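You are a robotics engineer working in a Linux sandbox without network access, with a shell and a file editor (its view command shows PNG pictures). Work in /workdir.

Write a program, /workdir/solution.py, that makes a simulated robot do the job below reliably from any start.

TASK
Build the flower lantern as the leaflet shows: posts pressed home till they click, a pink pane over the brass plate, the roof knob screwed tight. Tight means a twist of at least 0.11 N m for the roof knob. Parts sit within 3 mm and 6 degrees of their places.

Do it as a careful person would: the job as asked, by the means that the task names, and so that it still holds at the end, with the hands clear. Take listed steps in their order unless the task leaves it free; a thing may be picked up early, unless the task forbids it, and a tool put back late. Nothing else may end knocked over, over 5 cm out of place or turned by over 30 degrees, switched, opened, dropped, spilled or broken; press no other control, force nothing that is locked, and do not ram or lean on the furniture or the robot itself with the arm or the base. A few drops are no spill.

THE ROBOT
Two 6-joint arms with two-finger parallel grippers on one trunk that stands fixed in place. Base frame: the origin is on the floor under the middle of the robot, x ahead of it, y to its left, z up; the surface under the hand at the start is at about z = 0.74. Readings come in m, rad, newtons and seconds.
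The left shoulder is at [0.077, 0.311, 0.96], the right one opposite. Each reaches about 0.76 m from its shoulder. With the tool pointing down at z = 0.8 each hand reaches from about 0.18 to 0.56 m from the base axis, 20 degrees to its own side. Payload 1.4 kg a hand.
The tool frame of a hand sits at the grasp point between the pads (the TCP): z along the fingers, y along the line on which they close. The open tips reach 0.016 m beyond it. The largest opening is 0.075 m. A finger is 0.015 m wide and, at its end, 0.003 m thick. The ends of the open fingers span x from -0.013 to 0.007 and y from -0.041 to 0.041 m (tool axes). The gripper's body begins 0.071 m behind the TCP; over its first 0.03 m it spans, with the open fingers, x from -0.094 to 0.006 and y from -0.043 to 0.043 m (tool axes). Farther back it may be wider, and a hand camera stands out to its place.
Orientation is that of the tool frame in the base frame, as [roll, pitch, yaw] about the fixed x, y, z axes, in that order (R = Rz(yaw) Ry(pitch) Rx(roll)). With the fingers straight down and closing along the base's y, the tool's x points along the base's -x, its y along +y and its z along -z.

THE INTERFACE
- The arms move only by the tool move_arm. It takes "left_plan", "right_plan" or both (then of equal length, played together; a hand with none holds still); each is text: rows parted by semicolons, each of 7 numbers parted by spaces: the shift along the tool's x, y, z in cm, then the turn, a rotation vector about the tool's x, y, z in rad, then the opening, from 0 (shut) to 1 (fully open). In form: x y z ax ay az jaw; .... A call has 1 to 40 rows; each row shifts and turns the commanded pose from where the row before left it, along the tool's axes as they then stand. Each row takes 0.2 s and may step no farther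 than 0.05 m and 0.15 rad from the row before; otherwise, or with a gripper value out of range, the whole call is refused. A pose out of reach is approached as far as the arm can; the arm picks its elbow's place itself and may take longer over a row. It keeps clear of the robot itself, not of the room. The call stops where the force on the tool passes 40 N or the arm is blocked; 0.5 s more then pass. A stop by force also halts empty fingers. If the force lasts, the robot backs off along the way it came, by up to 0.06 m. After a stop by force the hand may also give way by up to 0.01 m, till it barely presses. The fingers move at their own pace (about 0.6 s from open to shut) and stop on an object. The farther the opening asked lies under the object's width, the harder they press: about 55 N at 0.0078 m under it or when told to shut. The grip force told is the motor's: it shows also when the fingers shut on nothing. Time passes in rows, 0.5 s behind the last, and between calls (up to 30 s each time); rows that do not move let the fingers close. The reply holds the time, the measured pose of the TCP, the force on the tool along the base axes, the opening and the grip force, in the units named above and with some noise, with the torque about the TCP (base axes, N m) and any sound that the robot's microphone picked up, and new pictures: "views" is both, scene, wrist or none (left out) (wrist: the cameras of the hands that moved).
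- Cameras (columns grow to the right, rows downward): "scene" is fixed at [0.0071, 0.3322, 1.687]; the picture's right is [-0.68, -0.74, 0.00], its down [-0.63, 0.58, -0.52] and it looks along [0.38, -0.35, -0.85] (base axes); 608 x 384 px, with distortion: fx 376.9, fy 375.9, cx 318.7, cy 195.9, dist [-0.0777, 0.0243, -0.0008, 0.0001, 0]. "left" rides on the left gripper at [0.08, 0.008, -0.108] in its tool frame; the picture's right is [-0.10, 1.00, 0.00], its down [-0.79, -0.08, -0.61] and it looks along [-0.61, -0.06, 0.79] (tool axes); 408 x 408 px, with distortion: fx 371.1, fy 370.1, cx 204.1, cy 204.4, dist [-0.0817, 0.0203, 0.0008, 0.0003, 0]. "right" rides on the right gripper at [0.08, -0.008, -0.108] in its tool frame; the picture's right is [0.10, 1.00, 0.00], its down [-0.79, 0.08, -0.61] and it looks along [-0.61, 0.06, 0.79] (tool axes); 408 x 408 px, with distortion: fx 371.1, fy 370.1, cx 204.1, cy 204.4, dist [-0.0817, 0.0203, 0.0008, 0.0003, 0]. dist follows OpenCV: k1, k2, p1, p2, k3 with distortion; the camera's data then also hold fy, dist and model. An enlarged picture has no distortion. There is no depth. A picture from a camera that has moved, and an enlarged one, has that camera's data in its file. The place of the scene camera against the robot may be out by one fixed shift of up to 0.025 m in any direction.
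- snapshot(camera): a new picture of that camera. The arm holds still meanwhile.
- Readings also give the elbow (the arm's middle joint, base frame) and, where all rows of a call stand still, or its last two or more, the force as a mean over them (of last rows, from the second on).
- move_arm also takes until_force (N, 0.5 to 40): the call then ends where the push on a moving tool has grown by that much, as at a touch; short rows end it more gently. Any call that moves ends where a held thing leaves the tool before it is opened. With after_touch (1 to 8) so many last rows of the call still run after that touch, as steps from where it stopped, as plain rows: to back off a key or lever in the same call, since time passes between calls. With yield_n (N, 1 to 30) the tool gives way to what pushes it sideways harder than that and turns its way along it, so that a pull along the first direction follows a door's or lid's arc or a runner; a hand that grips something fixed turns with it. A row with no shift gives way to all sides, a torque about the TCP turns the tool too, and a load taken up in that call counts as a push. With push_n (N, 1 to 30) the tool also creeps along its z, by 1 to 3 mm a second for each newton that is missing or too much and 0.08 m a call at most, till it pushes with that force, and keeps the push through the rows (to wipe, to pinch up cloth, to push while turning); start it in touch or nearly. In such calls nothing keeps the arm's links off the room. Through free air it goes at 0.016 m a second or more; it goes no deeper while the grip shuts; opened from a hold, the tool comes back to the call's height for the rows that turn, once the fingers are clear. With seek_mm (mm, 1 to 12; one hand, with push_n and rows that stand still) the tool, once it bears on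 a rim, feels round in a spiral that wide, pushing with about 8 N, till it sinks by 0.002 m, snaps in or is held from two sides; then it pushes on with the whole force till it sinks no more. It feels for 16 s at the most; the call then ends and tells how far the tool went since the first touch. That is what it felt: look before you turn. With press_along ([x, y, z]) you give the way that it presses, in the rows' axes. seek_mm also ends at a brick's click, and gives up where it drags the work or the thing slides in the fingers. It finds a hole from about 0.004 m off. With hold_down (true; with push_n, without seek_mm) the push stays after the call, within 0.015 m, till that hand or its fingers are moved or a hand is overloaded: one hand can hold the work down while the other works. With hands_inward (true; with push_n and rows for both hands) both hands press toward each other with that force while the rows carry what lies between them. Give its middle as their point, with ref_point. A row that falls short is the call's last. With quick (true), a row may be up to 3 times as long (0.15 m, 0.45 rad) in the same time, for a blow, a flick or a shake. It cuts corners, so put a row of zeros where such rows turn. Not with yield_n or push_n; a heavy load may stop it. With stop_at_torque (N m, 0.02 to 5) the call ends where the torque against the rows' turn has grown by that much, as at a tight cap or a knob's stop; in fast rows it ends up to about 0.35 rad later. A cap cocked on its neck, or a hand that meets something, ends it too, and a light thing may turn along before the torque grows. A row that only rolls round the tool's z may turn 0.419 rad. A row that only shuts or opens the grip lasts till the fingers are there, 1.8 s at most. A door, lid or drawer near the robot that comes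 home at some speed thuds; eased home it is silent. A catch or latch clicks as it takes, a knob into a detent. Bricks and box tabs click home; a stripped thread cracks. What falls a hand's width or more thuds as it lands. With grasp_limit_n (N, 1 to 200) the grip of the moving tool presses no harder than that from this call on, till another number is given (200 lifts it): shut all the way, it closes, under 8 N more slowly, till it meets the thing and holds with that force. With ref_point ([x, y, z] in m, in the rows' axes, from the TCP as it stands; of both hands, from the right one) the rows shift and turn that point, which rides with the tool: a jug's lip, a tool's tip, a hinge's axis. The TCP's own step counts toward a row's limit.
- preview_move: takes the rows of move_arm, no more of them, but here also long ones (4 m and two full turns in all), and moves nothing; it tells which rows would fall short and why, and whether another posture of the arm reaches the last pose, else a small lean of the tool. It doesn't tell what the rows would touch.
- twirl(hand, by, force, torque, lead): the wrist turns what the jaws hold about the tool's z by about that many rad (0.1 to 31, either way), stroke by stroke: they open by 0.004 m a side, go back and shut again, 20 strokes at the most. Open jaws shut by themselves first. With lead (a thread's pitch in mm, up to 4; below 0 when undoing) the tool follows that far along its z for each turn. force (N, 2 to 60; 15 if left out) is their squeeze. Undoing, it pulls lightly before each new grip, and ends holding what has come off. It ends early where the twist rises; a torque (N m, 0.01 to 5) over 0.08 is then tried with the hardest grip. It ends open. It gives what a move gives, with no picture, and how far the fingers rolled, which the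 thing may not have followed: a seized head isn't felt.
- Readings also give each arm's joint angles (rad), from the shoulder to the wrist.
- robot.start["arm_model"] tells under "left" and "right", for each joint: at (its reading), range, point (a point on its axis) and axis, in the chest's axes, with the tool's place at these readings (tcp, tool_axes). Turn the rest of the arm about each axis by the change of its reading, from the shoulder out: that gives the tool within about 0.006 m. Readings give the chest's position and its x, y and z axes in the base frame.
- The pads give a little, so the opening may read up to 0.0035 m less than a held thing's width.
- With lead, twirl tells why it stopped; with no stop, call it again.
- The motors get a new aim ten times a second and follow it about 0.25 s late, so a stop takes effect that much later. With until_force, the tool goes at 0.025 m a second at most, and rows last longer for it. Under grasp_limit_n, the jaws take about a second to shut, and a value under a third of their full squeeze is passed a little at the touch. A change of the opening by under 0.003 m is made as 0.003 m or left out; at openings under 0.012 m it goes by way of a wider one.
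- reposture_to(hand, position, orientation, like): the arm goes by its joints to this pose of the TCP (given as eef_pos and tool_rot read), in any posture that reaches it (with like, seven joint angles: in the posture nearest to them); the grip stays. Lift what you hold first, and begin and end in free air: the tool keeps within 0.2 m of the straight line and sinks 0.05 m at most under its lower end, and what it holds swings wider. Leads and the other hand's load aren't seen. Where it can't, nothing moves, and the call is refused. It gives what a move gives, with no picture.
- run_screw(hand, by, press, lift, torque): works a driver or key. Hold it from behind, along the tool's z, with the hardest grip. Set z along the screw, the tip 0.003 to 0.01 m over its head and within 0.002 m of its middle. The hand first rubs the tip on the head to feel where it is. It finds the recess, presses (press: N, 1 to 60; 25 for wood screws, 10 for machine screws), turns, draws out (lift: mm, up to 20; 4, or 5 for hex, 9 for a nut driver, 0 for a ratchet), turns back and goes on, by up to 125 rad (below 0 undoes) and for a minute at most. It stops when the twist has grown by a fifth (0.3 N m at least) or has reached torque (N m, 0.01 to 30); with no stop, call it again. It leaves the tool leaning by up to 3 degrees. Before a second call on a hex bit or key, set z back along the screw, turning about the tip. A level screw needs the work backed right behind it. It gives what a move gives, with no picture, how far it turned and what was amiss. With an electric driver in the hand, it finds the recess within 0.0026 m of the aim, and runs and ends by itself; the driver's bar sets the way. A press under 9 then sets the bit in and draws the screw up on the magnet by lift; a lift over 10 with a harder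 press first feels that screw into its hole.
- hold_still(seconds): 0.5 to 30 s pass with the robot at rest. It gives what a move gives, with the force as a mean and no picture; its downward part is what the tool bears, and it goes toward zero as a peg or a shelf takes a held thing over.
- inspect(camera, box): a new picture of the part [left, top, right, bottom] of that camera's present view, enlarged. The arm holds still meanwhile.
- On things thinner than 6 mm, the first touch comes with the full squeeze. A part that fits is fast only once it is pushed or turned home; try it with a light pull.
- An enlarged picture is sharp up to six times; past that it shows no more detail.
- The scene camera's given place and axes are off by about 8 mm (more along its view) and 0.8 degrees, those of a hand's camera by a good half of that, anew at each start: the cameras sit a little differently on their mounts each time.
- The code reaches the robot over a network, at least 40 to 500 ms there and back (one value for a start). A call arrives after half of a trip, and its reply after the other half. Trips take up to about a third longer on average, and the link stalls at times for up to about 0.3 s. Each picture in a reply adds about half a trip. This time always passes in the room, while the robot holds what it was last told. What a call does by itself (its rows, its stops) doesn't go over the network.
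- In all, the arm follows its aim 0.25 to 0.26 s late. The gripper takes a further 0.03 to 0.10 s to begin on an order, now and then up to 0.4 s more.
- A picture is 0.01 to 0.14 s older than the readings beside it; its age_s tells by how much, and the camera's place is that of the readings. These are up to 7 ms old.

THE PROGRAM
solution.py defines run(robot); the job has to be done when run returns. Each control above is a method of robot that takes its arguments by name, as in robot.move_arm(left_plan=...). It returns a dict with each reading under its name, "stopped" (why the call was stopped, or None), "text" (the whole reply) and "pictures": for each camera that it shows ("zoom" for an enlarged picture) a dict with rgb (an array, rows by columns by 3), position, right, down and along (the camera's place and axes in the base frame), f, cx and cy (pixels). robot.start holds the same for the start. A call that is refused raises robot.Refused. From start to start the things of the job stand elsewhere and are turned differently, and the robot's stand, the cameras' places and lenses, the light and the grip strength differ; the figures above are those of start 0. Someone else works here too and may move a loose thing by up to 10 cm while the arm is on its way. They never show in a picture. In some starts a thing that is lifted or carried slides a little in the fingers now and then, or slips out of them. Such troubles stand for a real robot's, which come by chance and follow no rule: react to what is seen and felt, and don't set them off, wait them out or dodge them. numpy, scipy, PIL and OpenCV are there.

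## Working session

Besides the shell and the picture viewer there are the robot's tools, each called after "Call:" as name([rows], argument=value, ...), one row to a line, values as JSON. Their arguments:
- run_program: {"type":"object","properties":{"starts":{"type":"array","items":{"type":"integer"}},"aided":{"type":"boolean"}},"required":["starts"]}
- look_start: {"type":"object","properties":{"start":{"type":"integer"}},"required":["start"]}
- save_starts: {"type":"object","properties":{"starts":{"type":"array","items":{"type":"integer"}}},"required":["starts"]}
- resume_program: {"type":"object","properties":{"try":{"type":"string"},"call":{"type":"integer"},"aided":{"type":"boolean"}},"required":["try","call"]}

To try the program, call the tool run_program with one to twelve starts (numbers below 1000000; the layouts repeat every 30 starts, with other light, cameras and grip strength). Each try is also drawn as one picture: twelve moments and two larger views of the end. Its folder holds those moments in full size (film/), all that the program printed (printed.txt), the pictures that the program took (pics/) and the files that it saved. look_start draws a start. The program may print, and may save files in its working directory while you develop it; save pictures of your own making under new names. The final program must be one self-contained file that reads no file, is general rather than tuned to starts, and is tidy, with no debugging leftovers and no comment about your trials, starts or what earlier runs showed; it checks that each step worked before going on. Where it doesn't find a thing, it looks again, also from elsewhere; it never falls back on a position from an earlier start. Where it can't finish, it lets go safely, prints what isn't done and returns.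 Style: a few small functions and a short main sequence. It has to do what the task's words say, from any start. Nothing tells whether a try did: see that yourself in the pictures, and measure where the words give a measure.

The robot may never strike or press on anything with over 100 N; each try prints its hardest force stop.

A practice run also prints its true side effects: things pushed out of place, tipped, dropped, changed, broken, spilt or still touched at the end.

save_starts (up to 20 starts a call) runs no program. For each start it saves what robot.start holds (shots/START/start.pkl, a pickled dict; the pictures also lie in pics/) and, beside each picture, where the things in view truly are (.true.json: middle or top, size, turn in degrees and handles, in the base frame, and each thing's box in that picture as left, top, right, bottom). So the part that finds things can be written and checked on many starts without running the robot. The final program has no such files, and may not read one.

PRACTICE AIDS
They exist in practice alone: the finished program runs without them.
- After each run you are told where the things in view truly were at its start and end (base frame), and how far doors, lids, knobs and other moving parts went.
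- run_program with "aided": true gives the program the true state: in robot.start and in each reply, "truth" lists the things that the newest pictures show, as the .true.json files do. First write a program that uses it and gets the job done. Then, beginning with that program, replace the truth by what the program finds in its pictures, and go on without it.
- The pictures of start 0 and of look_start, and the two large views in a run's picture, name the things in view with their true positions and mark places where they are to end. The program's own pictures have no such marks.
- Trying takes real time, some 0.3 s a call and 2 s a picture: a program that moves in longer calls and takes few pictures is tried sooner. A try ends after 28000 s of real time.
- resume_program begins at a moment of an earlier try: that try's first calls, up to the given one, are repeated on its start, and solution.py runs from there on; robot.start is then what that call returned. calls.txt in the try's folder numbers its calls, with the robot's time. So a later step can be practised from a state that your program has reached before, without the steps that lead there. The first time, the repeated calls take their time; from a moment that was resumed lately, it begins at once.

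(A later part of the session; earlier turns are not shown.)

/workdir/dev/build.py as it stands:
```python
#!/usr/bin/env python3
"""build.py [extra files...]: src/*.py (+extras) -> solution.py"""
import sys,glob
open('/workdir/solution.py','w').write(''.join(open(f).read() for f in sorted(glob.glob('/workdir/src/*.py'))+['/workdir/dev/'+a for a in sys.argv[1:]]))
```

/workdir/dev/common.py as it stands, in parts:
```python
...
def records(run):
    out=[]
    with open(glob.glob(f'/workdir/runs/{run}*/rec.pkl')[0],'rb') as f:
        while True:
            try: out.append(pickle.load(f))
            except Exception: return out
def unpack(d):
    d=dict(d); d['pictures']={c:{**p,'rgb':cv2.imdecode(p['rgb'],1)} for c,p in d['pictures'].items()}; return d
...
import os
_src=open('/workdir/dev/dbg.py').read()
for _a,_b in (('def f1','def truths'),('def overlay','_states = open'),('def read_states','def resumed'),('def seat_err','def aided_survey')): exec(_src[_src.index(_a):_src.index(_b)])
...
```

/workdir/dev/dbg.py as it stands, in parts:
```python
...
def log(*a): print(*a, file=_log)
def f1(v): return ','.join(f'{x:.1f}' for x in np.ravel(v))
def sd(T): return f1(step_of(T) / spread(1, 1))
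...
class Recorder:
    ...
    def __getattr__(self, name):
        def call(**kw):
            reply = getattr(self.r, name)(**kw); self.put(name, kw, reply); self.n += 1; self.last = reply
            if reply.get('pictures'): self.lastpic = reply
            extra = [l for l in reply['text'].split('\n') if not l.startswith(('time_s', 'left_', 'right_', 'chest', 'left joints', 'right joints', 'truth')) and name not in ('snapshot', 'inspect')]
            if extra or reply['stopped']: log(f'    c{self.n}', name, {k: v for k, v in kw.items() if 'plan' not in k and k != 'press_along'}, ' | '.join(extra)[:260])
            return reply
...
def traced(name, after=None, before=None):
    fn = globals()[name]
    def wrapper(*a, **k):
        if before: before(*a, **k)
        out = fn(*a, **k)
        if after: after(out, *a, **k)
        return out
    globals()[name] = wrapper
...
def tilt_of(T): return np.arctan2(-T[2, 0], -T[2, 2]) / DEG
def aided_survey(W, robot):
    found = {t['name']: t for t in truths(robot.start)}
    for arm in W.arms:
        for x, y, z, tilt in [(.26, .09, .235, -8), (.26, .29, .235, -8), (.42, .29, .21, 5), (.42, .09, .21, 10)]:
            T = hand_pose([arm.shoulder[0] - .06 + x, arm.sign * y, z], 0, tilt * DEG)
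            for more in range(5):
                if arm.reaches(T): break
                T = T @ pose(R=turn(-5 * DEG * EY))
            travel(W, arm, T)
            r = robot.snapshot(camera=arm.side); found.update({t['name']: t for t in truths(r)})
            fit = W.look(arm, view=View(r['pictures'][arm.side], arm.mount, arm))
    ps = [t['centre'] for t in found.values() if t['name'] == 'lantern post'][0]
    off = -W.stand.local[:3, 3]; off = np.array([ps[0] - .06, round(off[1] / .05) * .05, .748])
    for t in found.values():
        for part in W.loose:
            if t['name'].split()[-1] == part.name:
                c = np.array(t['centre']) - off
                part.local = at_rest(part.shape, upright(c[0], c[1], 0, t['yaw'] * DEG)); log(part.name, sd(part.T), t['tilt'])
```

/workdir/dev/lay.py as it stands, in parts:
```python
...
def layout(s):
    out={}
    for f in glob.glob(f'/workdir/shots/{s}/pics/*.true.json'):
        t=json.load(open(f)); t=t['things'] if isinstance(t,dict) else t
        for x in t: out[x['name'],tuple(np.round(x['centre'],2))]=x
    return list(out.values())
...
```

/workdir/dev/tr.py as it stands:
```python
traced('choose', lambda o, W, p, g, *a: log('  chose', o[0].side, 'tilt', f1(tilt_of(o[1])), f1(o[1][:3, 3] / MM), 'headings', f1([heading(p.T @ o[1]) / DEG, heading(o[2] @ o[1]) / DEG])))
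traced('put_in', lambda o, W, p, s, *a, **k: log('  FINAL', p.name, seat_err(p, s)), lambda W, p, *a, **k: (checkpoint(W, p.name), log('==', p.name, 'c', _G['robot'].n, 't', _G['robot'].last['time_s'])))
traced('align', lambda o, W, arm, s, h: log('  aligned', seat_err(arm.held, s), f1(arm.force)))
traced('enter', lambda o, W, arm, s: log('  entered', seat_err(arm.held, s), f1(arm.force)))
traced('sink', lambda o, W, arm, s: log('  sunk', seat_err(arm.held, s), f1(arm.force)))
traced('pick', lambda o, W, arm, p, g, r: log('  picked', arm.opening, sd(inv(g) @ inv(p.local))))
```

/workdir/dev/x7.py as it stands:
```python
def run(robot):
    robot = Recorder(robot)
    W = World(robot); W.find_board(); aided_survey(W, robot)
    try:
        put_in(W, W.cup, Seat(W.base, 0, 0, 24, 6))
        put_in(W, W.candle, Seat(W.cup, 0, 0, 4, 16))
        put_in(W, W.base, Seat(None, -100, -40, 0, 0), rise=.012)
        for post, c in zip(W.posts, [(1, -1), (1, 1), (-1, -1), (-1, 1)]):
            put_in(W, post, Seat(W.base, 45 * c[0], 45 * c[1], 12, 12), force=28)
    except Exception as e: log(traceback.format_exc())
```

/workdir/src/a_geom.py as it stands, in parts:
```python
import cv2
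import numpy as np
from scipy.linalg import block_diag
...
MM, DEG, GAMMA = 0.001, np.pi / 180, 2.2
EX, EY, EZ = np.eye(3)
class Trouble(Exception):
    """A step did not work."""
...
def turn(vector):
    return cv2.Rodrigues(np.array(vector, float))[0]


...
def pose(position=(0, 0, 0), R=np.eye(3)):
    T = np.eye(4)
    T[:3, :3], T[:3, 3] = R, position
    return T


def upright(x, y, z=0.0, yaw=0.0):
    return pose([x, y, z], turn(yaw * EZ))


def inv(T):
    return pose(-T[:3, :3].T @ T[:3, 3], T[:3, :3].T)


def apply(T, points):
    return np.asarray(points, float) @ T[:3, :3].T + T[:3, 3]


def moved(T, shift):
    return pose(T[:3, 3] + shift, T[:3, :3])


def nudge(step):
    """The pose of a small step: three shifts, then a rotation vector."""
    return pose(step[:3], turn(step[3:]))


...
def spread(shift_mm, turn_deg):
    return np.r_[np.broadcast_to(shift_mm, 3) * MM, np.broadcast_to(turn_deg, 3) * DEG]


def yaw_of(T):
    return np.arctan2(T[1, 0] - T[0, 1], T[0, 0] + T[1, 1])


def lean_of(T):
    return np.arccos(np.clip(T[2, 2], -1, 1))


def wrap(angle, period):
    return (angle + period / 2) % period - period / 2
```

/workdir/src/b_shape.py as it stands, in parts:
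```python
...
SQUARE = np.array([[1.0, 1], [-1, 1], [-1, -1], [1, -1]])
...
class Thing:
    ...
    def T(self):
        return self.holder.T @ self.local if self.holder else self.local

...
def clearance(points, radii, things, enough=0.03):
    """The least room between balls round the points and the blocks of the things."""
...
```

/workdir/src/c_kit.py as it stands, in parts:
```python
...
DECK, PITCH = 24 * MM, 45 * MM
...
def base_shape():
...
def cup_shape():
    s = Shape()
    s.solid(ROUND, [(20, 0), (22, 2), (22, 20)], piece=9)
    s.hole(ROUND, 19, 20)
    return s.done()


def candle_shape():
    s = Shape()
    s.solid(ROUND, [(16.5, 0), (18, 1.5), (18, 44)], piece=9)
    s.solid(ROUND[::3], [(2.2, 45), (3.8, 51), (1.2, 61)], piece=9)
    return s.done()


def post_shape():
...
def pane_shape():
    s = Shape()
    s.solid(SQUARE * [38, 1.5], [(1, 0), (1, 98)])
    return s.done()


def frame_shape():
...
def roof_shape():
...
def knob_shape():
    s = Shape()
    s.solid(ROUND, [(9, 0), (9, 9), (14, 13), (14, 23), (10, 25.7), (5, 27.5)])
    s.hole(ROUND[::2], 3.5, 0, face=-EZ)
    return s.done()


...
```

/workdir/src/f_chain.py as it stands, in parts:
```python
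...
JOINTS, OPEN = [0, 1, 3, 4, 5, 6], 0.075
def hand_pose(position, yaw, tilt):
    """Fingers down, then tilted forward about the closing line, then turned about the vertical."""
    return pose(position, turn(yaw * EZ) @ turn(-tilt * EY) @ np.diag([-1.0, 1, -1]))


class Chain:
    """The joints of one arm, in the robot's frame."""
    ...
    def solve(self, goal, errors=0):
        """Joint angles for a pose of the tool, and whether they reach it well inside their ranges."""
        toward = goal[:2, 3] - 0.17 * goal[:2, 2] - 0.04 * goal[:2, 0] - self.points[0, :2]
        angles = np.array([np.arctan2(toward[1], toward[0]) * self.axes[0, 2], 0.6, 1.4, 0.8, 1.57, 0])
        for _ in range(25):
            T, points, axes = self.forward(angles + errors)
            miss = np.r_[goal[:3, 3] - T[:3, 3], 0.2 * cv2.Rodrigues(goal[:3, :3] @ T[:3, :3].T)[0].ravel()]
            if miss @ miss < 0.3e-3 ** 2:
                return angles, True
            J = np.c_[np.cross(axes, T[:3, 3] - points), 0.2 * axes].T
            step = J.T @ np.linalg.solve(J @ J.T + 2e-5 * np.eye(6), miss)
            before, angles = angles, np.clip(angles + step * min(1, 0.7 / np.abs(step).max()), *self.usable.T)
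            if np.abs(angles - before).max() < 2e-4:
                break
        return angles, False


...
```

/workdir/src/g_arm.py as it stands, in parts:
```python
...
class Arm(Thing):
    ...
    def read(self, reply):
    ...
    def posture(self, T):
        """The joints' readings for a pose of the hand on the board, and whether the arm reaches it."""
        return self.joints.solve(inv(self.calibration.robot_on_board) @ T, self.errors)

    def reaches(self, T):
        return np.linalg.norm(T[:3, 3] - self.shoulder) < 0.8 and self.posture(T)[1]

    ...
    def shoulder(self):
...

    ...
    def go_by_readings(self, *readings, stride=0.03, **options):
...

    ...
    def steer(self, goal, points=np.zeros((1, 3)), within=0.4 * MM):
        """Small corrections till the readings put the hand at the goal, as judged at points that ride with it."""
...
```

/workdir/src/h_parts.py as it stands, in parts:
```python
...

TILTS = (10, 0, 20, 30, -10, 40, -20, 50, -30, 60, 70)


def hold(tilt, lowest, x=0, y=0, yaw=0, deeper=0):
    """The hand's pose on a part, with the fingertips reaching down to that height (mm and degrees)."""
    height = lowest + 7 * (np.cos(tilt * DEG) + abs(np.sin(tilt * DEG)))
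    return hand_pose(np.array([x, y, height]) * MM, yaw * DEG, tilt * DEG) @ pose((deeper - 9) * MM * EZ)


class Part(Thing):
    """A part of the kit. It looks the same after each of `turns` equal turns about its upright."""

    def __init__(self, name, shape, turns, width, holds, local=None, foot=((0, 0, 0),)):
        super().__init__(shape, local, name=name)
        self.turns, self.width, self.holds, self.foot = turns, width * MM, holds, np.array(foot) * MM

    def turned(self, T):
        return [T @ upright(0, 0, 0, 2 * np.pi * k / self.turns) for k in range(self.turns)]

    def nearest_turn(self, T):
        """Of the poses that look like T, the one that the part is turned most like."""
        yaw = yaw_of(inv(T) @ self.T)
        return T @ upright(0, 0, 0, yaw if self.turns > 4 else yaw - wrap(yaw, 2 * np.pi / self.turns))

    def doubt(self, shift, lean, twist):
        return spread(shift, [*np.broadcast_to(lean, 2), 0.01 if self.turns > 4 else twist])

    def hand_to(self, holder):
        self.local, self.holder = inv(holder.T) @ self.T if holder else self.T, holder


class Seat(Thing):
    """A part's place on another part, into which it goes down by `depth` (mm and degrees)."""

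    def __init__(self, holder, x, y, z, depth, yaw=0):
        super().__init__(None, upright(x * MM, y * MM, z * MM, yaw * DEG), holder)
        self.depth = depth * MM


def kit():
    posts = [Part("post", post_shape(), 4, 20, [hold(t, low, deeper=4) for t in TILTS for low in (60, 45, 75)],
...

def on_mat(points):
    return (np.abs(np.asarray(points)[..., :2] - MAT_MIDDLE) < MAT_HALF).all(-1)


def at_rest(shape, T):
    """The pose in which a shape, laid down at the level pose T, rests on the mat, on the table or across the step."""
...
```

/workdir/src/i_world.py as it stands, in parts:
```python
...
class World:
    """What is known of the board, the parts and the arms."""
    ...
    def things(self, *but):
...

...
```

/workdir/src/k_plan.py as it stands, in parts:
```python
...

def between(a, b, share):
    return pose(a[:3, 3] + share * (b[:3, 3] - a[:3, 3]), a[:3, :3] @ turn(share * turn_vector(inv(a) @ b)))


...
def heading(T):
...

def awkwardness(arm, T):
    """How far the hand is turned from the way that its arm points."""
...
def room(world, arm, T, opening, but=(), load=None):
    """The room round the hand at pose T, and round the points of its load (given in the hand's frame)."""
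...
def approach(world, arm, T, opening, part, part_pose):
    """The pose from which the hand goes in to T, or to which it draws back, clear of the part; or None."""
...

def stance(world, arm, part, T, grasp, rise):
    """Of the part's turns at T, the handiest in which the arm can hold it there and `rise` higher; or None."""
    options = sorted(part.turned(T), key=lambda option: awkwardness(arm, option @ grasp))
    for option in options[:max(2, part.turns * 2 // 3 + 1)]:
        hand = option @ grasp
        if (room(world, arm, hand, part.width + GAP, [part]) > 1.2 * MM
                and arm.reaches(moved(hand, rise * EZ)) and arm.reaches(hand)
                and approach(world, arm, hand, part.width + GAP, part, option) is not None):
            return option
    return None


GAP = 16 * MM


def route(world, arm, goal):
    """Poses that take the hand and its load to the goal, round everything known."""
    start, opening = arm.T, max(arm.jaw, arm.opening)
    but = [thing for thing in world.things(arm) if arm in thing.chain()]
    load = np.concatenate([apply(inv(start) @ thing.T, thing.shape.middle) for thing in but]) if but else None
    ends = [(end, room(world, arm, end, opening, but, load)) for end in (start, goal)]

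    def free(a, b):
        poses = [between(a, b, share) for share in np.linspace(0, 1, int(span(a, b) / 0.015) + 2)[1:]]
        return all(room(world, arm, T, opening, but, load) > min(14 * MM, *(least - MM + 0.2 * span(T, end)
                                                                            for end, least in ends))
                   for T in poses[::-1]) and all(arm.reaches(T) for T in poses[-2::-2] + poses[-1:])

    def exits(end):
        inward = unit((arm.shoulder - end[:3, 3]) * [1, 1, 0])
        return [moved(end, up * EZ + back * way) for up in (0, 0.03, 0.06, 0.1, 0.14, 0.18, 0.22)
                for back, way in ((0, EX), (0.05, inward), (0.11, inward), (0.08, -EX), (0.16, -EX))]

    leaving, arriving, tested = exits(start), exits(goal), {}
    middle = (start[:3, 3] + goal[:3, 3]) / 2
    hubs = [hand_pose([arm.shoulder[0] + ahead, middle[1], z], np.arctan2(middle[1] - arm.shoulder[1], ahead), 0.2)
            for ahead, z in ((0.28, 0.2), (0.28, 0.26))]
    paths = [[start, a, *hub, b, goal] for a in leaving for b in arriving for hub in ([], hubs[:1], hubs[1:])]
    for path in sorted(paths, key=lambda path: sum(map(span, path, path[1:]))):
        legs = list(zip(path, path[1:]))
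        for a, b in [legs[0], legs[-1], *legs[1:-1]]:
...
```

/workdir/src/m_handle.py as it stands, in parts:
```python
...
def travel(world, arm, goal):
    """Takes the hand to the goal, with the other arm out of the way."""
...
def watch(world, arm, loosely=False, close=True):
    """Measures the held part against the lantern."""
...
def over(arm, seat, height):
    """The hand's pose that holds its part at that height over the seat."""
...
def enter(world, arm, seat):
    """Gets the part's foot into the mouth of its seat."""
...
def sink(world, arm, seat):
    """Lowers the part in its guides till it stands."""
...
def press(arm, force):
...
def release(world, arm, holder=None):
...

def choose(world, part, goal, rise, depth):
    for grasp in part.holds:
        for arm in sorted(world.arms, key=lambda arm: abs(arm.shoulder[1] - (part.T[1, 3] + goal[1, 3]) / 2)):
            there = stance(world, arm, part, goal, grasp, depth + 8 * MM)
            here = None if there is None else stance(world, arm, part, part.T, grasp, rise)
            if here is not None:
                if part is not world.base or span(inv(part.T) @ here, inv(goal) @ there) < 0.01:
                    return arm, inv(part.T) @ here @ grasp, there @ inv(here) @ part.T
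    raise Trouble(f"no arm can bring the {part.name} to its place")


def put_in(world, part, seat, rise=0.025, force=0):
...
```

```bash
cd /workdir; cat > dev/ed.py <<'E'
def sub(f,a,b,n=1):
    f='/workdir/'+f; s=open(f).read(); assert a in s,(f,a); open(f,'w').write(s.replace(a,b))
def span_sub(f,a,b,new):
    f='/workdir/'+f; s=open(f).read(); i=s.index(a); j=s.index(b,i) if b else len(s); open(f,'w').write(s[:i]+new+s[j:])
E
cd dev; python3 - <<'E'
from ed import *
sub('src/f_chain.py','"""Joint angles for a pose of the tool, and whether they reach it well inside their ranges."""','"""Joint angles, well inside their ranges, for a pose of the tool, and how far they fall short of it."""')
sub('src/f_chain.py','''            if miss @ miss < 0.3e-3 ** 2:
                return angles, True
''','''            if np.linalg.norm(miss) < 0.3 * MM:
                break
''')
sub('src/f_chain.py','return angles, False','return angles, np.linalg.norm(miss)')
sub('src/g_arm.py','and whether the arm reaches it.','and how far the arm falls short of it.')
sub('src/g_arm.py','''    def reaches(self, T):
        return np.linalg.norm(T[:3, 3] - self.shoulder) < 0.8 and self.posture(T)[1]''','''    def reaches(self, T, within=0.3 * MM):
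        return np.linalg.norm(T[:3, 3] - self.shoulder) < 0.8 and self.posture(T)[1] < within''')
sub('src/k_plan.py','all(arm.reaches(T) for T in poses[-2::-2] + poses[-1:])','all(arm.reaches(T, 5 * MM) for T in poses[::-2])')
sub('dev/dbg.py',"(.26, .09, .235, -8), (.26, .29, .235, -8)","(.26, .09, .235, -6), (.26, .29, .235, -6)")
E
./build.py dbg.py tr.py x7.py
```

```text
(no output)
```

Call:
run_program(starts=[23], aided=true)

```text
start 23: the program ran to its end; ended at 60 s after 28 calls; force stops 0; side effects: none; picture: runs/017_start23/film.png
truly, at the start (base frame, m): candle cup middle [0.399, 0.12, 0.758], turned -45.0 degrees; battery candle middle [0.464, 0.259, 0.778], turned -24.0 degrees; flower pane middle [0.536, -0.252, 0.797], turned 0.0 degrees; flower pane middle [0.536, -0.312, 0.797], turned 0.0 degrees; flower pane middle [0.536, -0.432, 0.797], turned 0.0 degrees; flower pane middle [0.536, -0.372, 0.797], turned 0.0 degrees; top frame middle [0.327, 0.248, 0.753], turned 6.0 degrees; lantern roof middle [0.327, -0.411, 0.783], turned -171.0 degrees; lantern post middle [0.553, 0.23, 0.807], turned -90.0 degrees; lantern post middle [0.553, 0.17, 0.807], turned -90.0 degrees; lantern post middle [0.553, 0.11, 0.807], turned -90.0 degrees; lantern post middle [0.553, 0.05, 0.807], turned -90.0 degrees; roof knob middle [0.312, -0.294, 0.762], turned 111.0 degrees; lantern base middle [0.493, -0.1, 0.763], turned -90.0 degrees; work board middle [0.448, -0.1, 0.753], turned -90.0 degrees
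truly, at the end (base frame, m): candle cup middle [0.399, 0.12, 0.758], turned -45.0 degrees; battery candle middle [0.464, 0.259, 0.778], turned -24.0 degrees; flower pane middle [0.536, -0.252, 0.797], turned 0.0 degrees; flower pane middle [0.536, -0.312, 0.797], turned 0.0 degrees; flower pane middle [0.536, -0.432, 0.797], turned 0.0 degrees; flower pane middle [0.536, -0.372, 0.797], turned 0.0 degrees; top frame middle [0.327, 0.248, 0.753], turned 6.0 degrees; lantern roof middle [0.327, -0.411, 0.783], turned -171.0 degrees; lantern post middle [0.553, 0.23, 0.807], turned -90.0 degrees; lantern post middle [0.553, 0.17, 0.807], turned -90.0 degrees; lantern post middle [0.553, 0.11, 0.807], turned -90.0 degrees; lantern post middle [0.553, 0.05, 0.807], turned -90.0 degrees; roof knob middle [0.312, -0.294, 0.762], turned 111.0 degrees; work board middle [0.448, -0.1, 0.753], turned -90.0 degrees; lantern base middle [0.493, -0.1, 0.763], turned -90.0 degrees; lantern leaflet middle [0.766, -0.167, 0.873], turned -86.0 degrees
```

```bash
cd /workdir/runs; grep -v 'survey\|find_board' 017*/log.txt | cut -c1-210
```

```text
    c9 move_arm {} left hand out of reach, approached as far as the arm can: row 15 (row 15: joint 4 at its end (1 is at the shoulder); short by 0.008 m and 0.0 rad)
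cup -94.0,220.0,0.0,0.0,0.0,-45.0 0
candle -29.0,359.0,0.0,0.0,0.0,-24.0 0
frame -166.0,348.0,0.0,0.0,0.0,6.0 0
roof -166.0,-311.0,0.0,-0.0,-0.0,-171.0 0
knob -181.0,-194.0,0.0,0.0,0.0,111.0 0
base -0.0,0.0,0.0,0.0,0.0,-90.0 0
Traceback (most recent call last):
  File "solution.py", line 1301, in run
    put_in(W, W.cup, Seat(W.base, 0, 0, 24, 6))
    ~~~~~~^^^^^^^^^^^^^^^^^^^^^^^^^^^^^^^^^^^^^
  File "solution.py", line 1266, in wrapper
    if before: before(*a, **k)
               ~~~~~~^^^^^^^^^
  File "solution.py", line 1292, in <lambda>
    traced('put_in', lambda o, W, p, s, *a, **k: log('  FINAL', p.name, seat_err(p, s)), lambda W, p, *a, **k: (checkpoint(W, p.name), log('==', p.name, 'c', _G['robot'].n, 't', _G['robot'].last['time_s'])))
                                                                                                                                                                                  ~~~~~~~~~~~~~~~~^^^^^^^^^^
KeyError: 'time_s'
```

```bash
cd /workdir/dev; python3 - <<'E'
from ed import *
sub('dev/dbg.py',"self.n += 1; self.last = reply","self.n += 1; self.last = reply if 'time_s' in reply else self.last")
sub('dev/dbg.py',"for part in W.loose:\n            if t['name']","for part in W.loose[1:]:\n            if t['name']")
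E
cat > fake.py <<'E'
"""Kinematic stand-in: exact arm, no pictures. For testing the planning on the layouts."""
import common
from common import *
from lay import layout
ST=unpack(records('016')[0][2])
class Fake:
    class Refused(Exception): pass
    def __init__(self):
        self.start=ST; self.n=0; self.s=dict(ST); self.s['stopped']=None; self.C={s:Chain(ST,s) for s in('left','right')}; self.short=0; self.rows=0; self.W=None
        self.T={s:pose(ST[s+'_eef_pos'],Rotation.from_euler('xyz',ST[s+'_tool_rot']).as_matrix()) for s in self.C}; self.last=self.s
    def move_arm(self,**kw):
        self.n+=1; s='left' if 'left_plan' in kw else 'right'; T=self.T[s]
        for r in kw[s+'_plan'].split(';'):
            r=np.array([float(x) for x in r.split()]); T=T@nudge(r[:6]*[.01,.01,.01,1,1,1]); self.rows+=1
            assert np.linalg.norm(r[:3])<5 and np.linalg.norm(r[3:6])<.15 and 0<=r[6]<=1,r
        q,e=self.C[s].solve(T); self.short=max(self.short,e); self.T[s]=T; d=self.s=dict(self.s)
        op=r[6]*OPEN
        if op==0: op=self.width-.001
        d.update({s+'_eef_pos':T[:3,3],s+'_tool_rot':Rotation.from_matrix(T[:3,:3]).as_euler('xyz'),s+'_joint angles':np.insert(q,2,0),s+'_opening':op,'text':'click','sounds':['click']}); return d
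class NoFit:
    anchored=True; view=None
    def share(self,*a): return 1
    def support(self,*a): return 100,100
def fake_world(s):
    L=layout(s); ps=[t['centre'] for t in L if 'post' in t['name']]; pn=[t['centre'] for t in L if 'pane' in t['name']]
    bx=ps[0][0]-.06; by=min(p[1] for p in ps)-.15 if len(ps)==4 else max(p[1] for p in pn)+.152
    R=Fake(); W=World(R); R.W=W; off=np.array([bx,by,.748])
    for a in W.arms: a.calibration.board=pose(-off); a.read(R.s); a.located=True; a.go_by_readings(a.home)
    W.stand.local=pose(-off)
    default=dict(cup=(-.1,.1),candle=(-.1,-.1),knob=(-.16,0))
    for p in W.loose[1:]:
        ts=[t for t in L if t['name'].split()[-1]==p.name]
        c,yaw=(np.array(ts[0]['centre'])-off,ts[0]['yaw']) if ts else (None,0)
        if c is None:
            c=[q for q in ((-.1,.1),(-.1,-.1),(-.16,0),(-.17,.1),(-.1,0)) if clearance(np.array([[*q,.02]]),np.array([.03]),W.things(W.board))>.01][0]
        p.local=at_rest(p.shape,upright(c[0],c[1],0,yaw*DEG))
    def look(arm,parts=None,*a,**k):
        return NoFit()
    W.look=look
    return W,R
_pick=common.pick
def pick(world,arm,part,*a,**k): arm.robot.width=part.width; return _pick(world,arm,part,*a,**k)
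common.pick=pick
E
cat > t18.py <<'E'
from fake import *
for s in map(int,sys.argv[1:]):
    W,R=fake_world(s); t=time.time()
    put_in(W, W.cup, Seat(W.base, 0, 0, 24, 6))
    put_in(W, W.candle, Seat(W.cup, 0, 0, 4, 16))
    put_in(W, W.base, Seat(None, -100, -40, 0, 0), rise=.012)
    for post, c in zip(W.posts, [(1, -1), (1, 1), (-1, -1), (-1, 1)]):
        put_in(W, post, Seat(W.base, 45 * c[0], 45 * c[1], 12, 12), force=28); print(sd(post.T))
    print(s,R.n,R.rows,R.short,time.time()-t)
E
python3 t18.py 23 && ./build.py dbg.py tr.py x7.py
```

```text
-55.0,-85.0,11.0,0.0,-0.0,-0.0
-55.0,5.0,11.0,0.0,-0.0,-90.0
-145.0,-85.0,11.0,0.0,-0.0,-90.0
-145.0,5.0,11.0,-0.0,-0.0,-90.0
23 89 510 0.00029764472758703507 12.975011587142944
```

Call:
run_program(starts=[23], aided=true)

```text
start 23: the program ran to its end; ended at 114 s after 80 calls; force stops 0; side effects: none; picture: runs/018_start23/film.png
truly, at the start (base frame, m): candle cup middle [0.399, 0.12, 0.758], turned -45.0 degrees; battery candle middle [0.464, 0.259, 0.778], turned -24.0 degrees; flower pane middle [0.536, -0.252, 0.797], turned 0.0 degrees; flower pane middle [0.536, -0.312, 0.797], turned 0.0 degrees; flower pane middle [0.536, -0.432, 0.797], turned 0.0 degrees; flower pane middle [0.536, -0.372, 0.797], turned 0.0 degrees; top frame middle [0.327, 0.248, 0.753], turned 6.0 degrees; lantern roof middle [0.327, -0.411, 0.783], turned -171.0 degrees; lantern post middle [0.553, 0.23, 0.807], turned -90.0 degrees; lantern post middle [0.553, 0.17, 0.807], turned -90.0 degrees; lantern post middle [0.553, 0.11, 0.807], turned -90.0 degrees; lantern post middle [0.553, 0.05, 0.807], turned -90.0 degrees; roof knob middle [0.312, -0.294, 0.762], turned 111.0 degrees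; lantern base middle [0.493, -0.1, 0.763], turned -90.0 degrees; work board middle [0.448, -0.1, 0.753], turned -90.0 degrees
truly, at the end (base frame, m): candle cup middle [0.494, -0.1, 0.782], turned -60.0 degrees; flower pane middle [0.536, -0.252, 0.797], turned 0.0 degrees; flower pane middle [0.536, -0.312, 0.797], turned 0.0 degrees; flower pane middle [0.536, -0.432, 0.797], turned 0.0 degrees; flower pane middle [0.536, -0.372, 0.797], turned 0.0 degrees; top frame middle [0.327, 0.248, 0.753], turned 6.0 degrees; lantern roof middle [0.327, -0.411, 0.783], turned -171.0 degrees; lantern post middle [0.553, 0.23, 0.807], turned -90.0 degrees; lantern post middle [0.553, 0.17, 0.807], turned -90.0 degrees; lantern post middle [0.553, 0.11, 0.807], turned -90.0 degrees; lantern post middle [0.553, 0.05, 0.807], turned -90.0 degrees; roof knob middle [0.312, -0.294, 0.762], turned 111.0 degrees; lantern base middle [0.493, -0.1, 0.763], turned -90.0 degrees; work board middle [0.448, -0.1, 0.753], turned -90.0 degrees; lantern leaflet middle [0.766, -0.167, 0.873], turned -86.0 degrees
```

```bash
cd /workdir/runs; sed -n '/== cup/,$p' 018*/log.txt | cut -c1-200
```

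```text
== cup c 28 t 59.6
  chose right tilt 20.0 -0.0,-3.1,25.4 headings 45.0,30.0
  n0029 pick r board 161/163  2.2,-1.8,0.7,0.2,0.4,-0.1 | cup 32/63 0.2,-0.1,0.2,0.3,-0.0,0.0
  n0036 pick r board 114/115  1.2,-1.4,0.8,0.2,0.3,0.1 | cup 23/54 0.6,0.4,0.2,0.2,0.2,-0.0
  picked 0.0432 2.5,0.0,1.4,0.2,0.8,-0.2
  n0039 watch r board 65/67  1.1,-0.7,-0.2,0.2,0.2,0.1 | cup 26/53 0.0,-1.4,0.6,0.3,-1.0,0.0 | base 114/141 0.2,-0.0,-0.0,-0.0,-0.0,0.1
  n0043 watch r board 64/64  -1.3,1.2,-0.5,-0.1,-0.1,-0.3 | cup 47/98 0.1,-0.3,0.2,-0.1,0.0,0.0 | base 147/187 -0.2,-0.1,-0.0,-0.0,-0.0,-0.1
  n0047 watch r board 63/63  0.4,0.3,0.0,0.0,0.1,-0.1 | cup 48/98 -0.0,-0.1,0.1,-0.0,0.0,0.0 | base 143/188 0.1,-0.0,-0.0,-0.0,-0.0,0.1
  n0051 watch r board 63/64  0.2,0.0,-0.1,-0.0,0.1,-0.0 | cup 50/98 0.0,-0.1,0.0,-0.0,0.0,0.0 | base 135/182 0.0,0.1,-0.0,-0.0,-0.0,-0.0
  aligned -0.0,0.1,7.9,0.1,0.1,0.0 -1.3,-1.3,-2.2
  n0054 watch r board 59/62  -0.2,0.1,-0.4,-0.0,-0.0,-0.0 | cup 46/101 -0.0,0.0,0.0,-0.0,-0.0,-0.0 | base 125/182 0.2,0.0,-0.0,-0.0,-0.0,0.0
  n0062 watch r board 61/61  0.1,-0.5,0.0,0.1,0.0,0.1 | cup 46/98 0.0,-0.0,-0.0,0.0,0.1,-0.0 | base 138/183 -0.2,-0.0,-0.0,-0.0,-0.0,-0.0
  n0066 watch r board 61/61  -0.1,-0.1,-0.2,0.0,0.0,0.0 | cup 46/98 -0.0,-0.0,0.0,0.0,0.1,-0.0 | base 143/183 0.0,-0.0,-0.0,-0.0,-0.0,-0.0
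  aligned 0.5,-0.2,8.4,0.0,0.1,0.0 -2.5,0.0,-1.4
  n0069 watch r board 56/58  -0.3,-0.4,-0.5,0.0,-0.0,0.0 | cup 38/78 -0.1,0.0,0.1,-0.1,-0.0,-0.0 | base 142/182 0.1,0.1,-0.0,-0.0,-0.0,0.1
  entered 0.3,-0.7,3.5,0.0,0.0,-0.0 -0.9,-0.8,1.2
  sunk 0.8,-0.9,0.2,-0.0,-0.1,-0.0 0.6,0.4,13.6
  n0075 watch r board 57/59  -1.1,0.3,-1.5,0.0,-0.2,-0.2 | cup 38/78 -0.4,-0.0,0.5,0.5,0.2,-0.0 | base 144/184 0.3,-0.1,-0.0,-0.0,-0.0,-0.0
  n0079 put_in r board 84/84  0.0,1.1,0.5,-0.1,0.0,-0.0 | base 167/196 -0.3,-0.2,0.0,0.0,-0.0,-0.1 | cup 30/50 0.2,0.5,-1.5,-0.6,-0.1,-0.0
  FINAL cup 0.2,-0.1,0.9,0.0,-0.0,-0.0
== candle c 80 t 113.3
Traceback (most recent call last):
  File "solution.py", line 1302, in run
    put_in(W, W.candle, Seat(W.cup, 0, 0, 4, 16))
    ~~~~~~^^^^^^^^^^^^^^^^^^^^^^^^^^^^^^^^^^^^^^^
  File "solution.py", line 1267, in wrapper
    out = fn(*a, **k)
  File "solution.py", line 1172, in put_in
    arm, grasp, goal = choose(world, part, seat.T, rise, seat.depth)
                       ~~~~~~^^^^^^^^^^^^^^^^^^^^^^^^^^^^^^^^^^^^^^^
  File "solution.py", line 1267, in wrapper
    out = fn(*a, **k)
  File "solution.py", line 1168, in choose
    raise Trouble(f"no arm can bring the {part.name} to its place")
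<run_path>.Trouble: no arm can bring the candle to its place
```

```bash
cd /workdir/dev; python3 - <<'E'
from ed import *
span_sub('src/h_parts.py','TILTS =','def on_mat','''TILTS = (10, 0, 20, 30, -10, 40, -20, 50, -30, 60, 70)


def hold(tilt, height, x=0, y=0, yaw=0, reach=7):
    """The hand's pose on a part, with the fingertips reaching beyond a point of it (mm and degrees)."""
    return hand_pose(np.array([x, y, height]) * MM, yaw * DEG, tilt * DEG) @ pose((reach - 16) * MM * EZ)


def holds(places, tilts=TILTS):
    """Holds at each tilt and place: how low on the part the fingertips come, then x, y and yaw."""
    return [hold(tilt, lowest + 7 * (np.cos(tilt * DEG) + abs(np.sin(tilt * DEG))), *place)
            for tilt in tilts for lowest, *place in places]


def tipping_holds(height):
    """Holds with which a part can be laid down or stood up."""
    return [hold(tilt, height, reach=reach) for reach in (8, 4) for tilt in (50, -40, -50, 40, 140, -130, 130, -140)]


class Part(Thing):
    """A part of the kit. It looks the same after each of `turns` equal turns about its upright.

    It is `width` wide between the fingers, and its `foot` points go into its seat first (mm).
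    """

    def __init__(self, name, shape, turns, width, holds, tipping=(), foot=((0, 0, 0),), local=None):
        super().__init__(shape, local, name=name)
        self.turns, self.width, self.foot = turns, width * MM, np.array(foot) * MM
        self.holds, self.tipping = holds, list(tipping)

    def turned(self, T):
        return [T @ upright(0, 0, 0, 2 * np.pi * k / self.turns) for k in range(self.turns)]

    def nearest_turn(self, T):
        """Of the poses that look like T, the one that the part is turned most like."""
        yaw = yaw_of(inv(T) @ self.T)
        return T @ upright(0, 0, 0, yaw if self.turns > 4 else yaw - wrap(yaw, 2 * np.pi / self.turns))

    def doubt(self, shift, lean, twist):
        return spread(shift, [*np.broadcast_to(lean, 2), 0.01 if self.turns > 4 else twist])

    def hand_to(self, holder):
        self.local, self.holder = inv(holder.T) @ self.T if holder else self.T, holder


class Seat(Thing):
    """A part's place, on another part or on the board, into which it goes down by `depth` (mm)."""

    def __init__(self, local, holder=None, depth=0):
        super().__init__(None, local, holder)
        self.depth = depth * MM


def kit():
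    posts = [Part("post", post_shape(), 4, 20, holds([[56], [42], [72]]), tipping_holds(64),
                  local=upright(0.06, 0.15 + 0.06 * k)) for k in range(4)]
    panes = [Part("pane", pane_shape(), 2, 3, holds([[70, -8], [58, -18], [78], [82, 10]]),
                  foot=[[38, 0, 0], [-38, 0, 0]], local=upright(0.043, -0.15 - 0.06 * k)) for k in range(4)]
    base = Part("base", base_shape(), 1, 56, holds([[25.5, 0, 0, yaw] for yaw in (0, 30, -30, 60, -60)]), local=np.eye(4))
    cup = Part("cup", cup_shape(), 24, 44, holds([[8]]), tipping_holds(10))
    candle = Part("candle", candle_shape(), 24, 36, holds([[21]]), tipping_holds(30))
    frame = Part("frame", frame_shape(), 4, 29, holds([[2, 0, 46.4], [2, 0, -46.4]]), foot=[[45, 45, 0], [45, -45, 0]])
    roof = Part("roof", roof_shape(), 4, 29, holds([[43, 0, 0, yaw] for yaw in (0, 30, -30)]))
    knob = Part("knob", knob_shape(), 24, 28, holds([[10]]), tipping_holds(18))
    return posts, panes, [base, cup, candle, frame, roof, knob]


''')
span_sub('src/k_plan.py','def stance','def route','''def stance(world, arm, part, T, grasp, rise):
    """Of the part's turns at T, the handiest in which the arm can hold it there and `rise` higher; or None."""
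    options = [option for option in part.turned(T) if (option @ grasp)[2, 2] < -0.3 and abs((option @ grasp)[2, 1]) < 0.35]
    for option in sorted(options, key=lambda option: awkwardness(arm, option @ grasp)):
        hand = option @ grasp
        if (awkwardness(arm, hand) < 2.5 and arm.reaches(moved(hand, rise * EZ)) and arm.reaches(hand)
                and room(world, arm, hand, part.width + GAP, [part]) > 1.2 * MM
                and approach(world, arm, hand, part.width + GAP, part, option) is not None):
            return option
    return None


def vacant(world, place, half, but=()):
    """Whether a square of the mat is free of things."""
    ticks = np.linspace(-half, half, 2 + int(half / 0.005))
    points = np.array([[place[0] + x, place[1] + y, 2 * MM] for x in ticks for y in ticks])
    return clearance(points, np.zeros(len(points)), world.things(*but)) > 0


def free_places(world, part, near, count=8):
    """Places on the mat with room for a hand round the part, the nearest to a point first."""
    half, found = part.shape.radius * (0.6 if part.tipping else 1), []
    grid = [np.array([x, y]) for x in np.arange(-0.17, 0.07, 0.02) for y in np.arange(-0.34, 0.35, 0.02)]
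    for place in sorted(grid, key=lambda place: np.linalg.norm(place - near[:2])):
        if (len(found) < count and on_mat(place + half * SQUARE).all()
                and all(np.linalg.norm(place - other) > 0.05 for other in found)
                and vacant(world, place, half + 0.025, [part])):
            found.append(place)
    return found


def rests(world, part):
    """Poses in which the part can be put down between the arms, to be taken anew."""
    places = free_places(world, part, apply(world.stand.T, [0.34, 0, 0]))
    poses = [upright(*place) for place in places]
    if part.tipping:
        lying = pose([0, 0, part.width / 2]) @ pose(R=turn(np.pi / 2 * EY)) @ pose(-part.shape.middle.mean(0) * EZ)
        poses += [upright(*place, 0, yaw * np.pi / 4) @ lying for place in places[:4] for yaw in range(8)]
    return [Seat(T) for T in poses]


def next_move(world, part, seat, rise, last_holds):
    """The arm, its hold, the seat and the part's pose there for the first of the fewest moves to the seat."""
    start, stops = Seat(part.T), rests(world, part)
    start.depth = rise
    middle = (part.T[1, 3] + seat.T[1, 3]) / 2
    arms = sorted(world.arms, key=lambda arm: abs(arm.shoulder[1] - middle))
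    grasps = last_holds + [grasp for grasp in part.holds + part.tipping if not any(grasp is g for g in last_holds)]

    @cache
    def held_at(place, arm, index):
        return stance(world, arm, part, place.T, grasps[index], place.depth + 8 * MM)

    @cache
    def move(source, target):
        for index in range(len(last_holds if target is seat else grasps)):
            for arm in arms:
                known, other = (target, source) if target is seat else (source, target)
                if held_at(known, arm, index) is not None and held_at(other, arm, index) is not None:
                    shift = inv(start.T) @ held_at(source, arm, index)
                    return arm, shift @ grasps[index], target, held_at(target, arm, index) @ inv(shift)
        return None

    ways = [[], *([stop] for stop in stops), *([a, b] for a in stops for b in stops[:3] if a is not b)]
    for way in ways:
        legs = list(zip([start, *way], [*way, seat]))
        if all(move(*leg) for leg in legs):
            return move(*legs[0])
    raise Trouble(f"no arm can bring the {part.name} to its place")


def choose_site(world):
    """The nearest free place for the base at which one hand can turn the knob from straight above, and that hand."""
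    movable = [world.base, world.cup, world.candle, world.knob]
    grid = [np.array([x, y]) for x in np.arange(-0.125, 0.01, 0.01) for y in np.arange(-0.2, 0.21, 0.01)]
    for margin in (0.04, 0.025, 0.012):
        for place in sorted(grid, key=lambda place: np.linalg.norm(place - world.base.T[:2, 3])):
            for arm in world.arms:
                if np.linalg.norm(place - arm.shoulder[:2]) < 0.34 and vacant(world, place, 0.066 + margin, movable):
                    return Seat(upright(*place)), arm
    raise Trouble("there is no room to work on the lantern")


''')
sub('src/k_plan.py','def between(','GAP = 16 * MM\n\n\ndef between(')
sub('src/a_geom.py','import cv2\n','from functools import cache\n\nimport cv2\n')
span_sub('src/m_handle.py','def choose(',None,'''def carry(world, part, seat, rise=0.02, last_holds=None):
    """Brings the part to just above its seat, putting it down on the way if need be; returns the arm that holds it."""
    for _ in range(5):
        arm, grasp, target, goal = next_move(world, part, seat, rise, last_holds or part.holds)
        pick(world, arm, part, grasp, rise)
        travel(world, arm, moved(goal, (target.depth + 8 * MM) * EZ) @ inv(part.local))
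        watch(world, arm, loosely=True, close=False)
        if target is seat:
            return arm
        set_down(world, arm, target)
        rise = 0.02
    raise Trouble(f"the {part.name} could not be brought to its place")


def set_down(world, arm, seat, force=0):
    part = arm.held
    if seat.depth:
        enter(world, arm, seat)
    else:
        arm.steer(over(arm, seat, 3 * MM), within=1.5 * MM)
    sink(world, arm, seat)
    if force:
        press(arm, force)
    watch(world, arm)
    release(world, arm, seat.holder)
    world.look(arm, {world.base: world.base.doubt([1, 1, 0.01], 0.01, 1)} | {part: part.doubt(2, 2, 2)})


def put_in(world, part, seat, rise=0.02, force=0):
    set_down(world, carry(world, part, seat, rise), seat, force)


def park_knob(world, site, arm):
    """Stands the knob where that arm can take it from above, clear of the lantern to come."""
    knob = world.knob

    def handy(place):
        return (np.abs(place - site.T[:2, 3]).max() > 0.125 and 0.2 < np.linalg.norm(place - arm.shoulder[:2]) < 0.43
                and (place[0] < site.T[0, 3] + 0.05 or abs(place[1] - site.T[1, 3]) > 0.17))

    if handy(knob.T[:2, 3]) and lean_of(knob.T) < 5 * DEG and vacant(world, knob.T[:2, 3], 0.028, [knob]):
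        return
    places = [place for place in free_places(world, knob, knob.T[:2, 3], 60) if handy(place)]
    if not places:
        raise Trouble("there is no room for the knob")
    put_in(world, knob, Seat(upright(*places[0])))


def build(world):
    base = world.base
    put_in(world, world.cup, Seat(upright(0, 0, DECK), base, 6))
    put_in(world, world.candle, Seat(upright(0, 0, 4 * MM), world.cup, 16))
    site, arm = choose_site(world)
    park_knob(world, site, arm)
    put_in(world, base, site, rise=0.012)
    for post, (x, y) in zip(world.posts, [(1, -1), (1, 1), (-1, -1), (-1, 1)]):
        put_in(world, post, Seat(upright(x * PITCH, y * PITCH, 12 * MM), base, 12), rise=0.025, force=28)
    for pane, (x, y) in zip(world.panes, [(1, 0), (0, 1), (-1, 0), (0, -1)]):
        put_in(world, pane, Seat(upright(x * PITCH, y * PITCH, DECK, x * np.pi / 2), base, 98), rise=0.03)
    put_in(world, world.frame, Seat(upright(0, 0, 122 * MM), base, 8))
    put_in(world, world.roof, Seat(upright(0, 0, 4 * MM), world.frame, 7))
    seat = Seat(upright(0, 0, 60.5 * MM), world.roof, 10)
    return carry(world, world.knob, seat, last_holds=holds([[10]], [0])), seat
''')
sub('dev/tr.py',"traced('choose', lambda o, W, p, g, *a: log('  chose', o[0].side, 'tilt', f1(tilt_of(o[1])), f1(o[1][:3, 3] / MM), 'headings', f1([heading(p.T @ o[1]) / DEG, heading(o[2] @ o[1]) / DEG])))",
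"traced('next_move', lambda o, W, p, g, *a: log('  chose', o[0].side, '' if o[2] is g else 'REST', 'tilt', f1(tilt_of(o[1])), f1(o[1][:3, 3] / MM), 'headings', f1([heading(p.T @ o[1]) / DEG, heading(o[3] @ o[1]) / DEG])))")
E
cat > t18.py <<'E'
from fake import *
import traceback
_nm=common.next_move
def nm(W,p,seat,*a):
    o=_nm(W,p,seat,*a); print(f' {p.name[:4]}:{o[0].side[0]}{tilt_of(o[3]@o[1]):.0f}'+('' if o[2] is seat else '*'),end='',flush=True); return o
common.next_move=nm
for s in map(int,sys.argv[1:]):
    W,R=fake_world(s); t=time.time(); print(s,end='')
    if s==10: W.knob.local=W.knob.local@pose([0,0,.028],turn(np.pi*EX))
    if s==19: W.candle.local=W.candle.local@pose([0,0,.018],turn(np.pi/2*EY))@pose([0,0,-.025])
    try: build(W)
    except Trouble as e: print(' !!',e,end='')
    print(' |',f1(W.base.T[:2,3]/MM),R.n,R.rows,f'{R.short:.3f} {time.time()-t:.0f}s',flush=True)
E
export OMP_NUM_THREADS=1; (timeout 560 python3 t18.py $(seq 0 2 28) > /tmp/a.txt 2>&1 &  timeout 560 python3 t18.py $(seq 1 2 29) > /tmp/b.txt 2>&1; wait); cat /tmp/a.txt /tmp/b.txt
```

```text
0 cup:r20 cand:r10 !! no arm can bring the knob to its place | 0.0,0.0 26 124 0.000 7s
2 cup:l10 cand:l10 knob:l10 base:l10 post:l10 post:l10 post:l10 post:l10 pane:l40 pane:l50 pane:r70 pane:r30 !! no arm can bring the frame to its place | -125.0,60.0 175 899 0.000 22s
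Traceback (most recent call last):
  File "/workdir/dev/t18.py", line 8, in <module>
    W,R=fake_world(s); t=time.time(); print(s,end='')
        ~~~~~~~~~~^^^
  File "/workdir/dev/fake.py", line 35, in fake_world
    c=[q for q in ((-.1,.1),(-.1,-.1),(-.16,0),(-.17,.1),(-.1,0)) if clearance(np.array([[*q,.02]]),np.array([.03]),W.things(W.board))>.01][0]
      ~~~~~~~~~~~~~~~~~~~~~~~~~~~~~~~~~~~~~~~~~~~~~~~~~~~~~~~~~~~~~~~~~~~~~~~~~~~~~~~~~~~~~~~~~~~~~~~~~~~~~~~~~~~~~~~~~~~~~~~~~~~~~~~~~~~~~^^^
IndexError: list index out of range
1 cup:r50 cand:r10 knob:r10 base:r10 post:r40 post:l40 post:l30 post:l10 !! no arm can bring the pane to its place | -125.0,-60.0 99 555 0.000 17s
3 cup:r10 cand:r-0 knob:r10 base:r10 post:r50 post:l40 post:l30 post:l10 !! no arm can bring the pane to its place | -125.0,-110.0 99 587 0.000 25s
5 cup:l20 cand:l30 !! no arm can bring the knob to its place | 0.0,0.0 26 116 0.000 7s
7 cup:r10 cand:r10 knob:l10 base:l10 post:l20 post:l10 post:l10 post:l10 !! no arm can bring the pane to its place | -115.0,-50.0 99 549 0.000 15s
9 cup:r10 cand:r30 knob:r10 base:r10 post:r40 post:l40 post:l10 post:l10 !! no arm can bring the pane to its place | -115.0,-50.0 99 540 0.000 15s
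11 cup:l10 cand:l10 knob:r10 base:r10 post:r60 post:l10 post:l10 post:l10 pane:l40 pane:l60 !! no arm can bring the pane to its place | -115.0,50.0 138 752 0.000 20s
13 cup:r10 cand:r10 knob:r10 base:r10 post:r40 post:l40 post:l30 post:l10 !! no arm can bring the pane to its place | -125.0,-60.0 99 528 0.000 16s
15 cup:l-0 cand:l-0 knob:l-0 base:l20 post:l20 post:l10 post:l10 post:l10 pane:l60 pane:r70 pane:r30 pane:r30 fram:l10* fram:l10 roof:l40 knob:r30* !! no arm can bring the knob to its place | -125.0,160.0 221 1198 0.000 47s
17 cup:l10 cand:l0 knob:r10 base:r10 post:r40 post:l40 post:l10 post:l10 !! no arm can bring the pane to its place | -115.0,-50.0 100 566 0.000 17s
19 cup:r10 cand:l-50* cand:r30 knob:r10 base:r10 post:r40 post:l40 post:l30 post:l10 !! no arm can bring the pane to its place | -125.0,-60.0 111 627 0.000 20s
21 cup:r10 cand:r10 knob:r10 base:r10 post:r40 post:l40 post:l30 post:l10 !! no arm can bring the pane to its place | -125.0,-60.0 99 521 0.000 16s
23 cup:r-0 cand:r50 base:r10 post:r40 post:l40 post:l30 post:l10 !! no arm can bring the pane to its place | -125.0,-60.0 89 512 0.000 16s
25 cup:r10 cand:r10 knob:r10 base:r10 post:r20 post:r30 post:r40 post:l40 pane:r30 pane:r10 pane:r10 pane:r20 fram:r10 roof:r10 knob:r30* knob:r-0 | -105.0,-20.0 216 1124 0.000 40s
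27 cup:r30 cand:r0 knob:r40 base:r10 post:r30 post:l40 post:l20 post:l10 !! no arm can bring the pane to its place | -95.0,-20.0 99 584 0.000 31s
29 cup:r10 cand:r10 base:r10 post:r40 post:l40 post:l30 post:l10 !! no arm can bring the pane to its place | -125.0,-60.0 89 493 0.000 24s
```

```bash
cd /workdir/dev; sed -i 's/if clearance(np.array(\[\[\*q,.02\]\]),np.array(\[.03\]),W.things(W.board))>.01\]/if vacant(W,q,.035)]/' fake.py; cat > t19.py <<'E'
from fake import *
def why(W,arm,part,T,grasp,rise):
    out=[]
    for o in part.turned(T):
        h=o@grasp
        if awkwardness(arm,h)>2.5: continue
        out.append(f'h{heading(h)/DEG:.0f} up{arm.posture(moved(h,rise*EZ))[1]/MM:.0f} dn{arm.posture(h)[1]/MM:.0f} room{room(W,arm,h,part.width+GAP,[part])/MM:.1f}/{room(W,arm,h,part.width,[part])/MM:.1f} {"A" if approach(W,arm,h,part.width+GAP,part,o) is not None else "-"}')
    return out
if __name__=='__main__':
    W,R=fake_world(1); W.base.local=upright(-.125,-.06); W.cup.local=upright(-.125,-.06,.024); W.candle.local=upright(-.125,-.06,.028); W.knob.local=upright(0,0)
    for p,c in zip(W.posts,SQUARE): p.local=W.base.T@upright(*c*PITCH,.012)
    pane=W.panes[0]; arm=W.arms[1]
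    for g in pane.holds[:16]:
        print(f'{tilt_of(g):.0f}',f1(g[:3,3]/MM),why(W,arm,pane,pane.T,g,.038),'||',why(W,arm,pane,W.base.T@upright(PITCH,0,DECK,np.pi/2),g,.106))
E
python3 t19.py
```

```text
10 -9.6,0.0,87.0 ['h-0 up0 dn0 room30.0/30.0 A'] || ['h90 up0 dn0 room11.2/10.6 A', 'h-90 up0 dn0 room11.2/10.6 A']
10 -19.6,0.0,75.0 ['h-0 up0 dn0 room20.9/20.9 A'] || ['h90 up0 dn0 room3.8/3.8 A', 'h-90 up0 dn0 room3.8/3.8 A']
10 -1.6,0.0,95.0 ['h-0 up0 dn0 room30.0/30.0 A'] || ['h90 up0 dn0 room10.0/10.0 A', 'h-90 up0 dn0 room10.0/10.0 A']
10 8.4,0.0,99.0 ['h-0 up0 dn0 room30.0/30.0 A'] || ['h90 up0 dn0 room5.4/5.4 A', 'h-90 up0 dn0 room5.4/5.4 A']
-0 -8.0,0.0,86.0 ['h-0 up31 dn0 room30.0/30.0 -'] || ['h90 up0 dn0 room8.0/8.0 A', 'h-90 up0 dn0 room8.0/8.0 A']
-0 -18.0,0.0,74.0 ['h-0 up0 dn0 room27.0/30.0 A'] || ['h90 up0 dn0 room6.5/5.8 A', 'h-90 up0 dn0 room6.5/5.8 A']
-0 0.0,0.0,94.0 ['h-0 up55 dn40 room30.0/30.0 -'] || ['h90 up0 dn0 room6.7/6.7 A', 'h-90 up0 dn0 room6.7/6.7 A']
-0 10.0,0.0,98.0 ['h-0 up21 dn65 room30.0/30.0 -'] || ['h90 up0 dn0 room3.5/2.9 A', 'h-90 up0 dn0 room3.5/2.9 A']
20 -11.1,0.0,87.4 ['h-0 up0 dn0 room16.2/16.2 A'] || ['h90 up0 dn0 room10.2/8.7 A', 'h-90 up25 dn5 room10.2/8.7 -']
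20 -21.1,0.0,75.4 ['h-0 up0 dn0 room9.1/9.1 A'] || ['h90 up0 dn0 room0.6/0.6 -', 'h-90 up16 dn10 room0.6/0.6 -']
20 -3.1,0.0,95.4 ['h-0 up0 dn0 room21.4/21.4 A'] || ['h90 up0 dn0 room13.8/12.3 A', 'h-90 up33 dn2 room13.8/12.3 -']
20 6.9,0.0,99.4 ['h-0 up0 dn0 room25.4/25.4 A'] || ['h90 up0 dn0 room8.8/7.9 A', 'h-90 up33 dn0 room8.8/7.9 A']
30 -12.5,0.0,87.4 ['h-0 up0 dn0 room9.1/9.1 A'] || ['h90 up0 dn0 room6.5/6.5 A', 'h-90 up76 dn27 room6.5/6.5 -']
30 -22.5,0.0,75.4 ['h-0 up0 dn0 room9.1/9.1 A'] || ['h90 up0 dn0 room-0.4/-3.5 -', 'h-90 up66 dn32 room-0.4/-3.5 -']
30 -4.5,0.0,95.4 ['h-0 up0 dn0 room9.1/9.1 A'] || ['h90 up0 dn0 room13.8/13.5 A', 'h-90 up82 dn24 room13.8/13.5 -']
30 5.5,0.0,99.4 ['h-0 up0 dn0 room9.2/9.2 A'] || ['h90 up0 dn0 room9.5/9.5 A', 'h-90 up80 dn19 room9.5/9.5 -']
```

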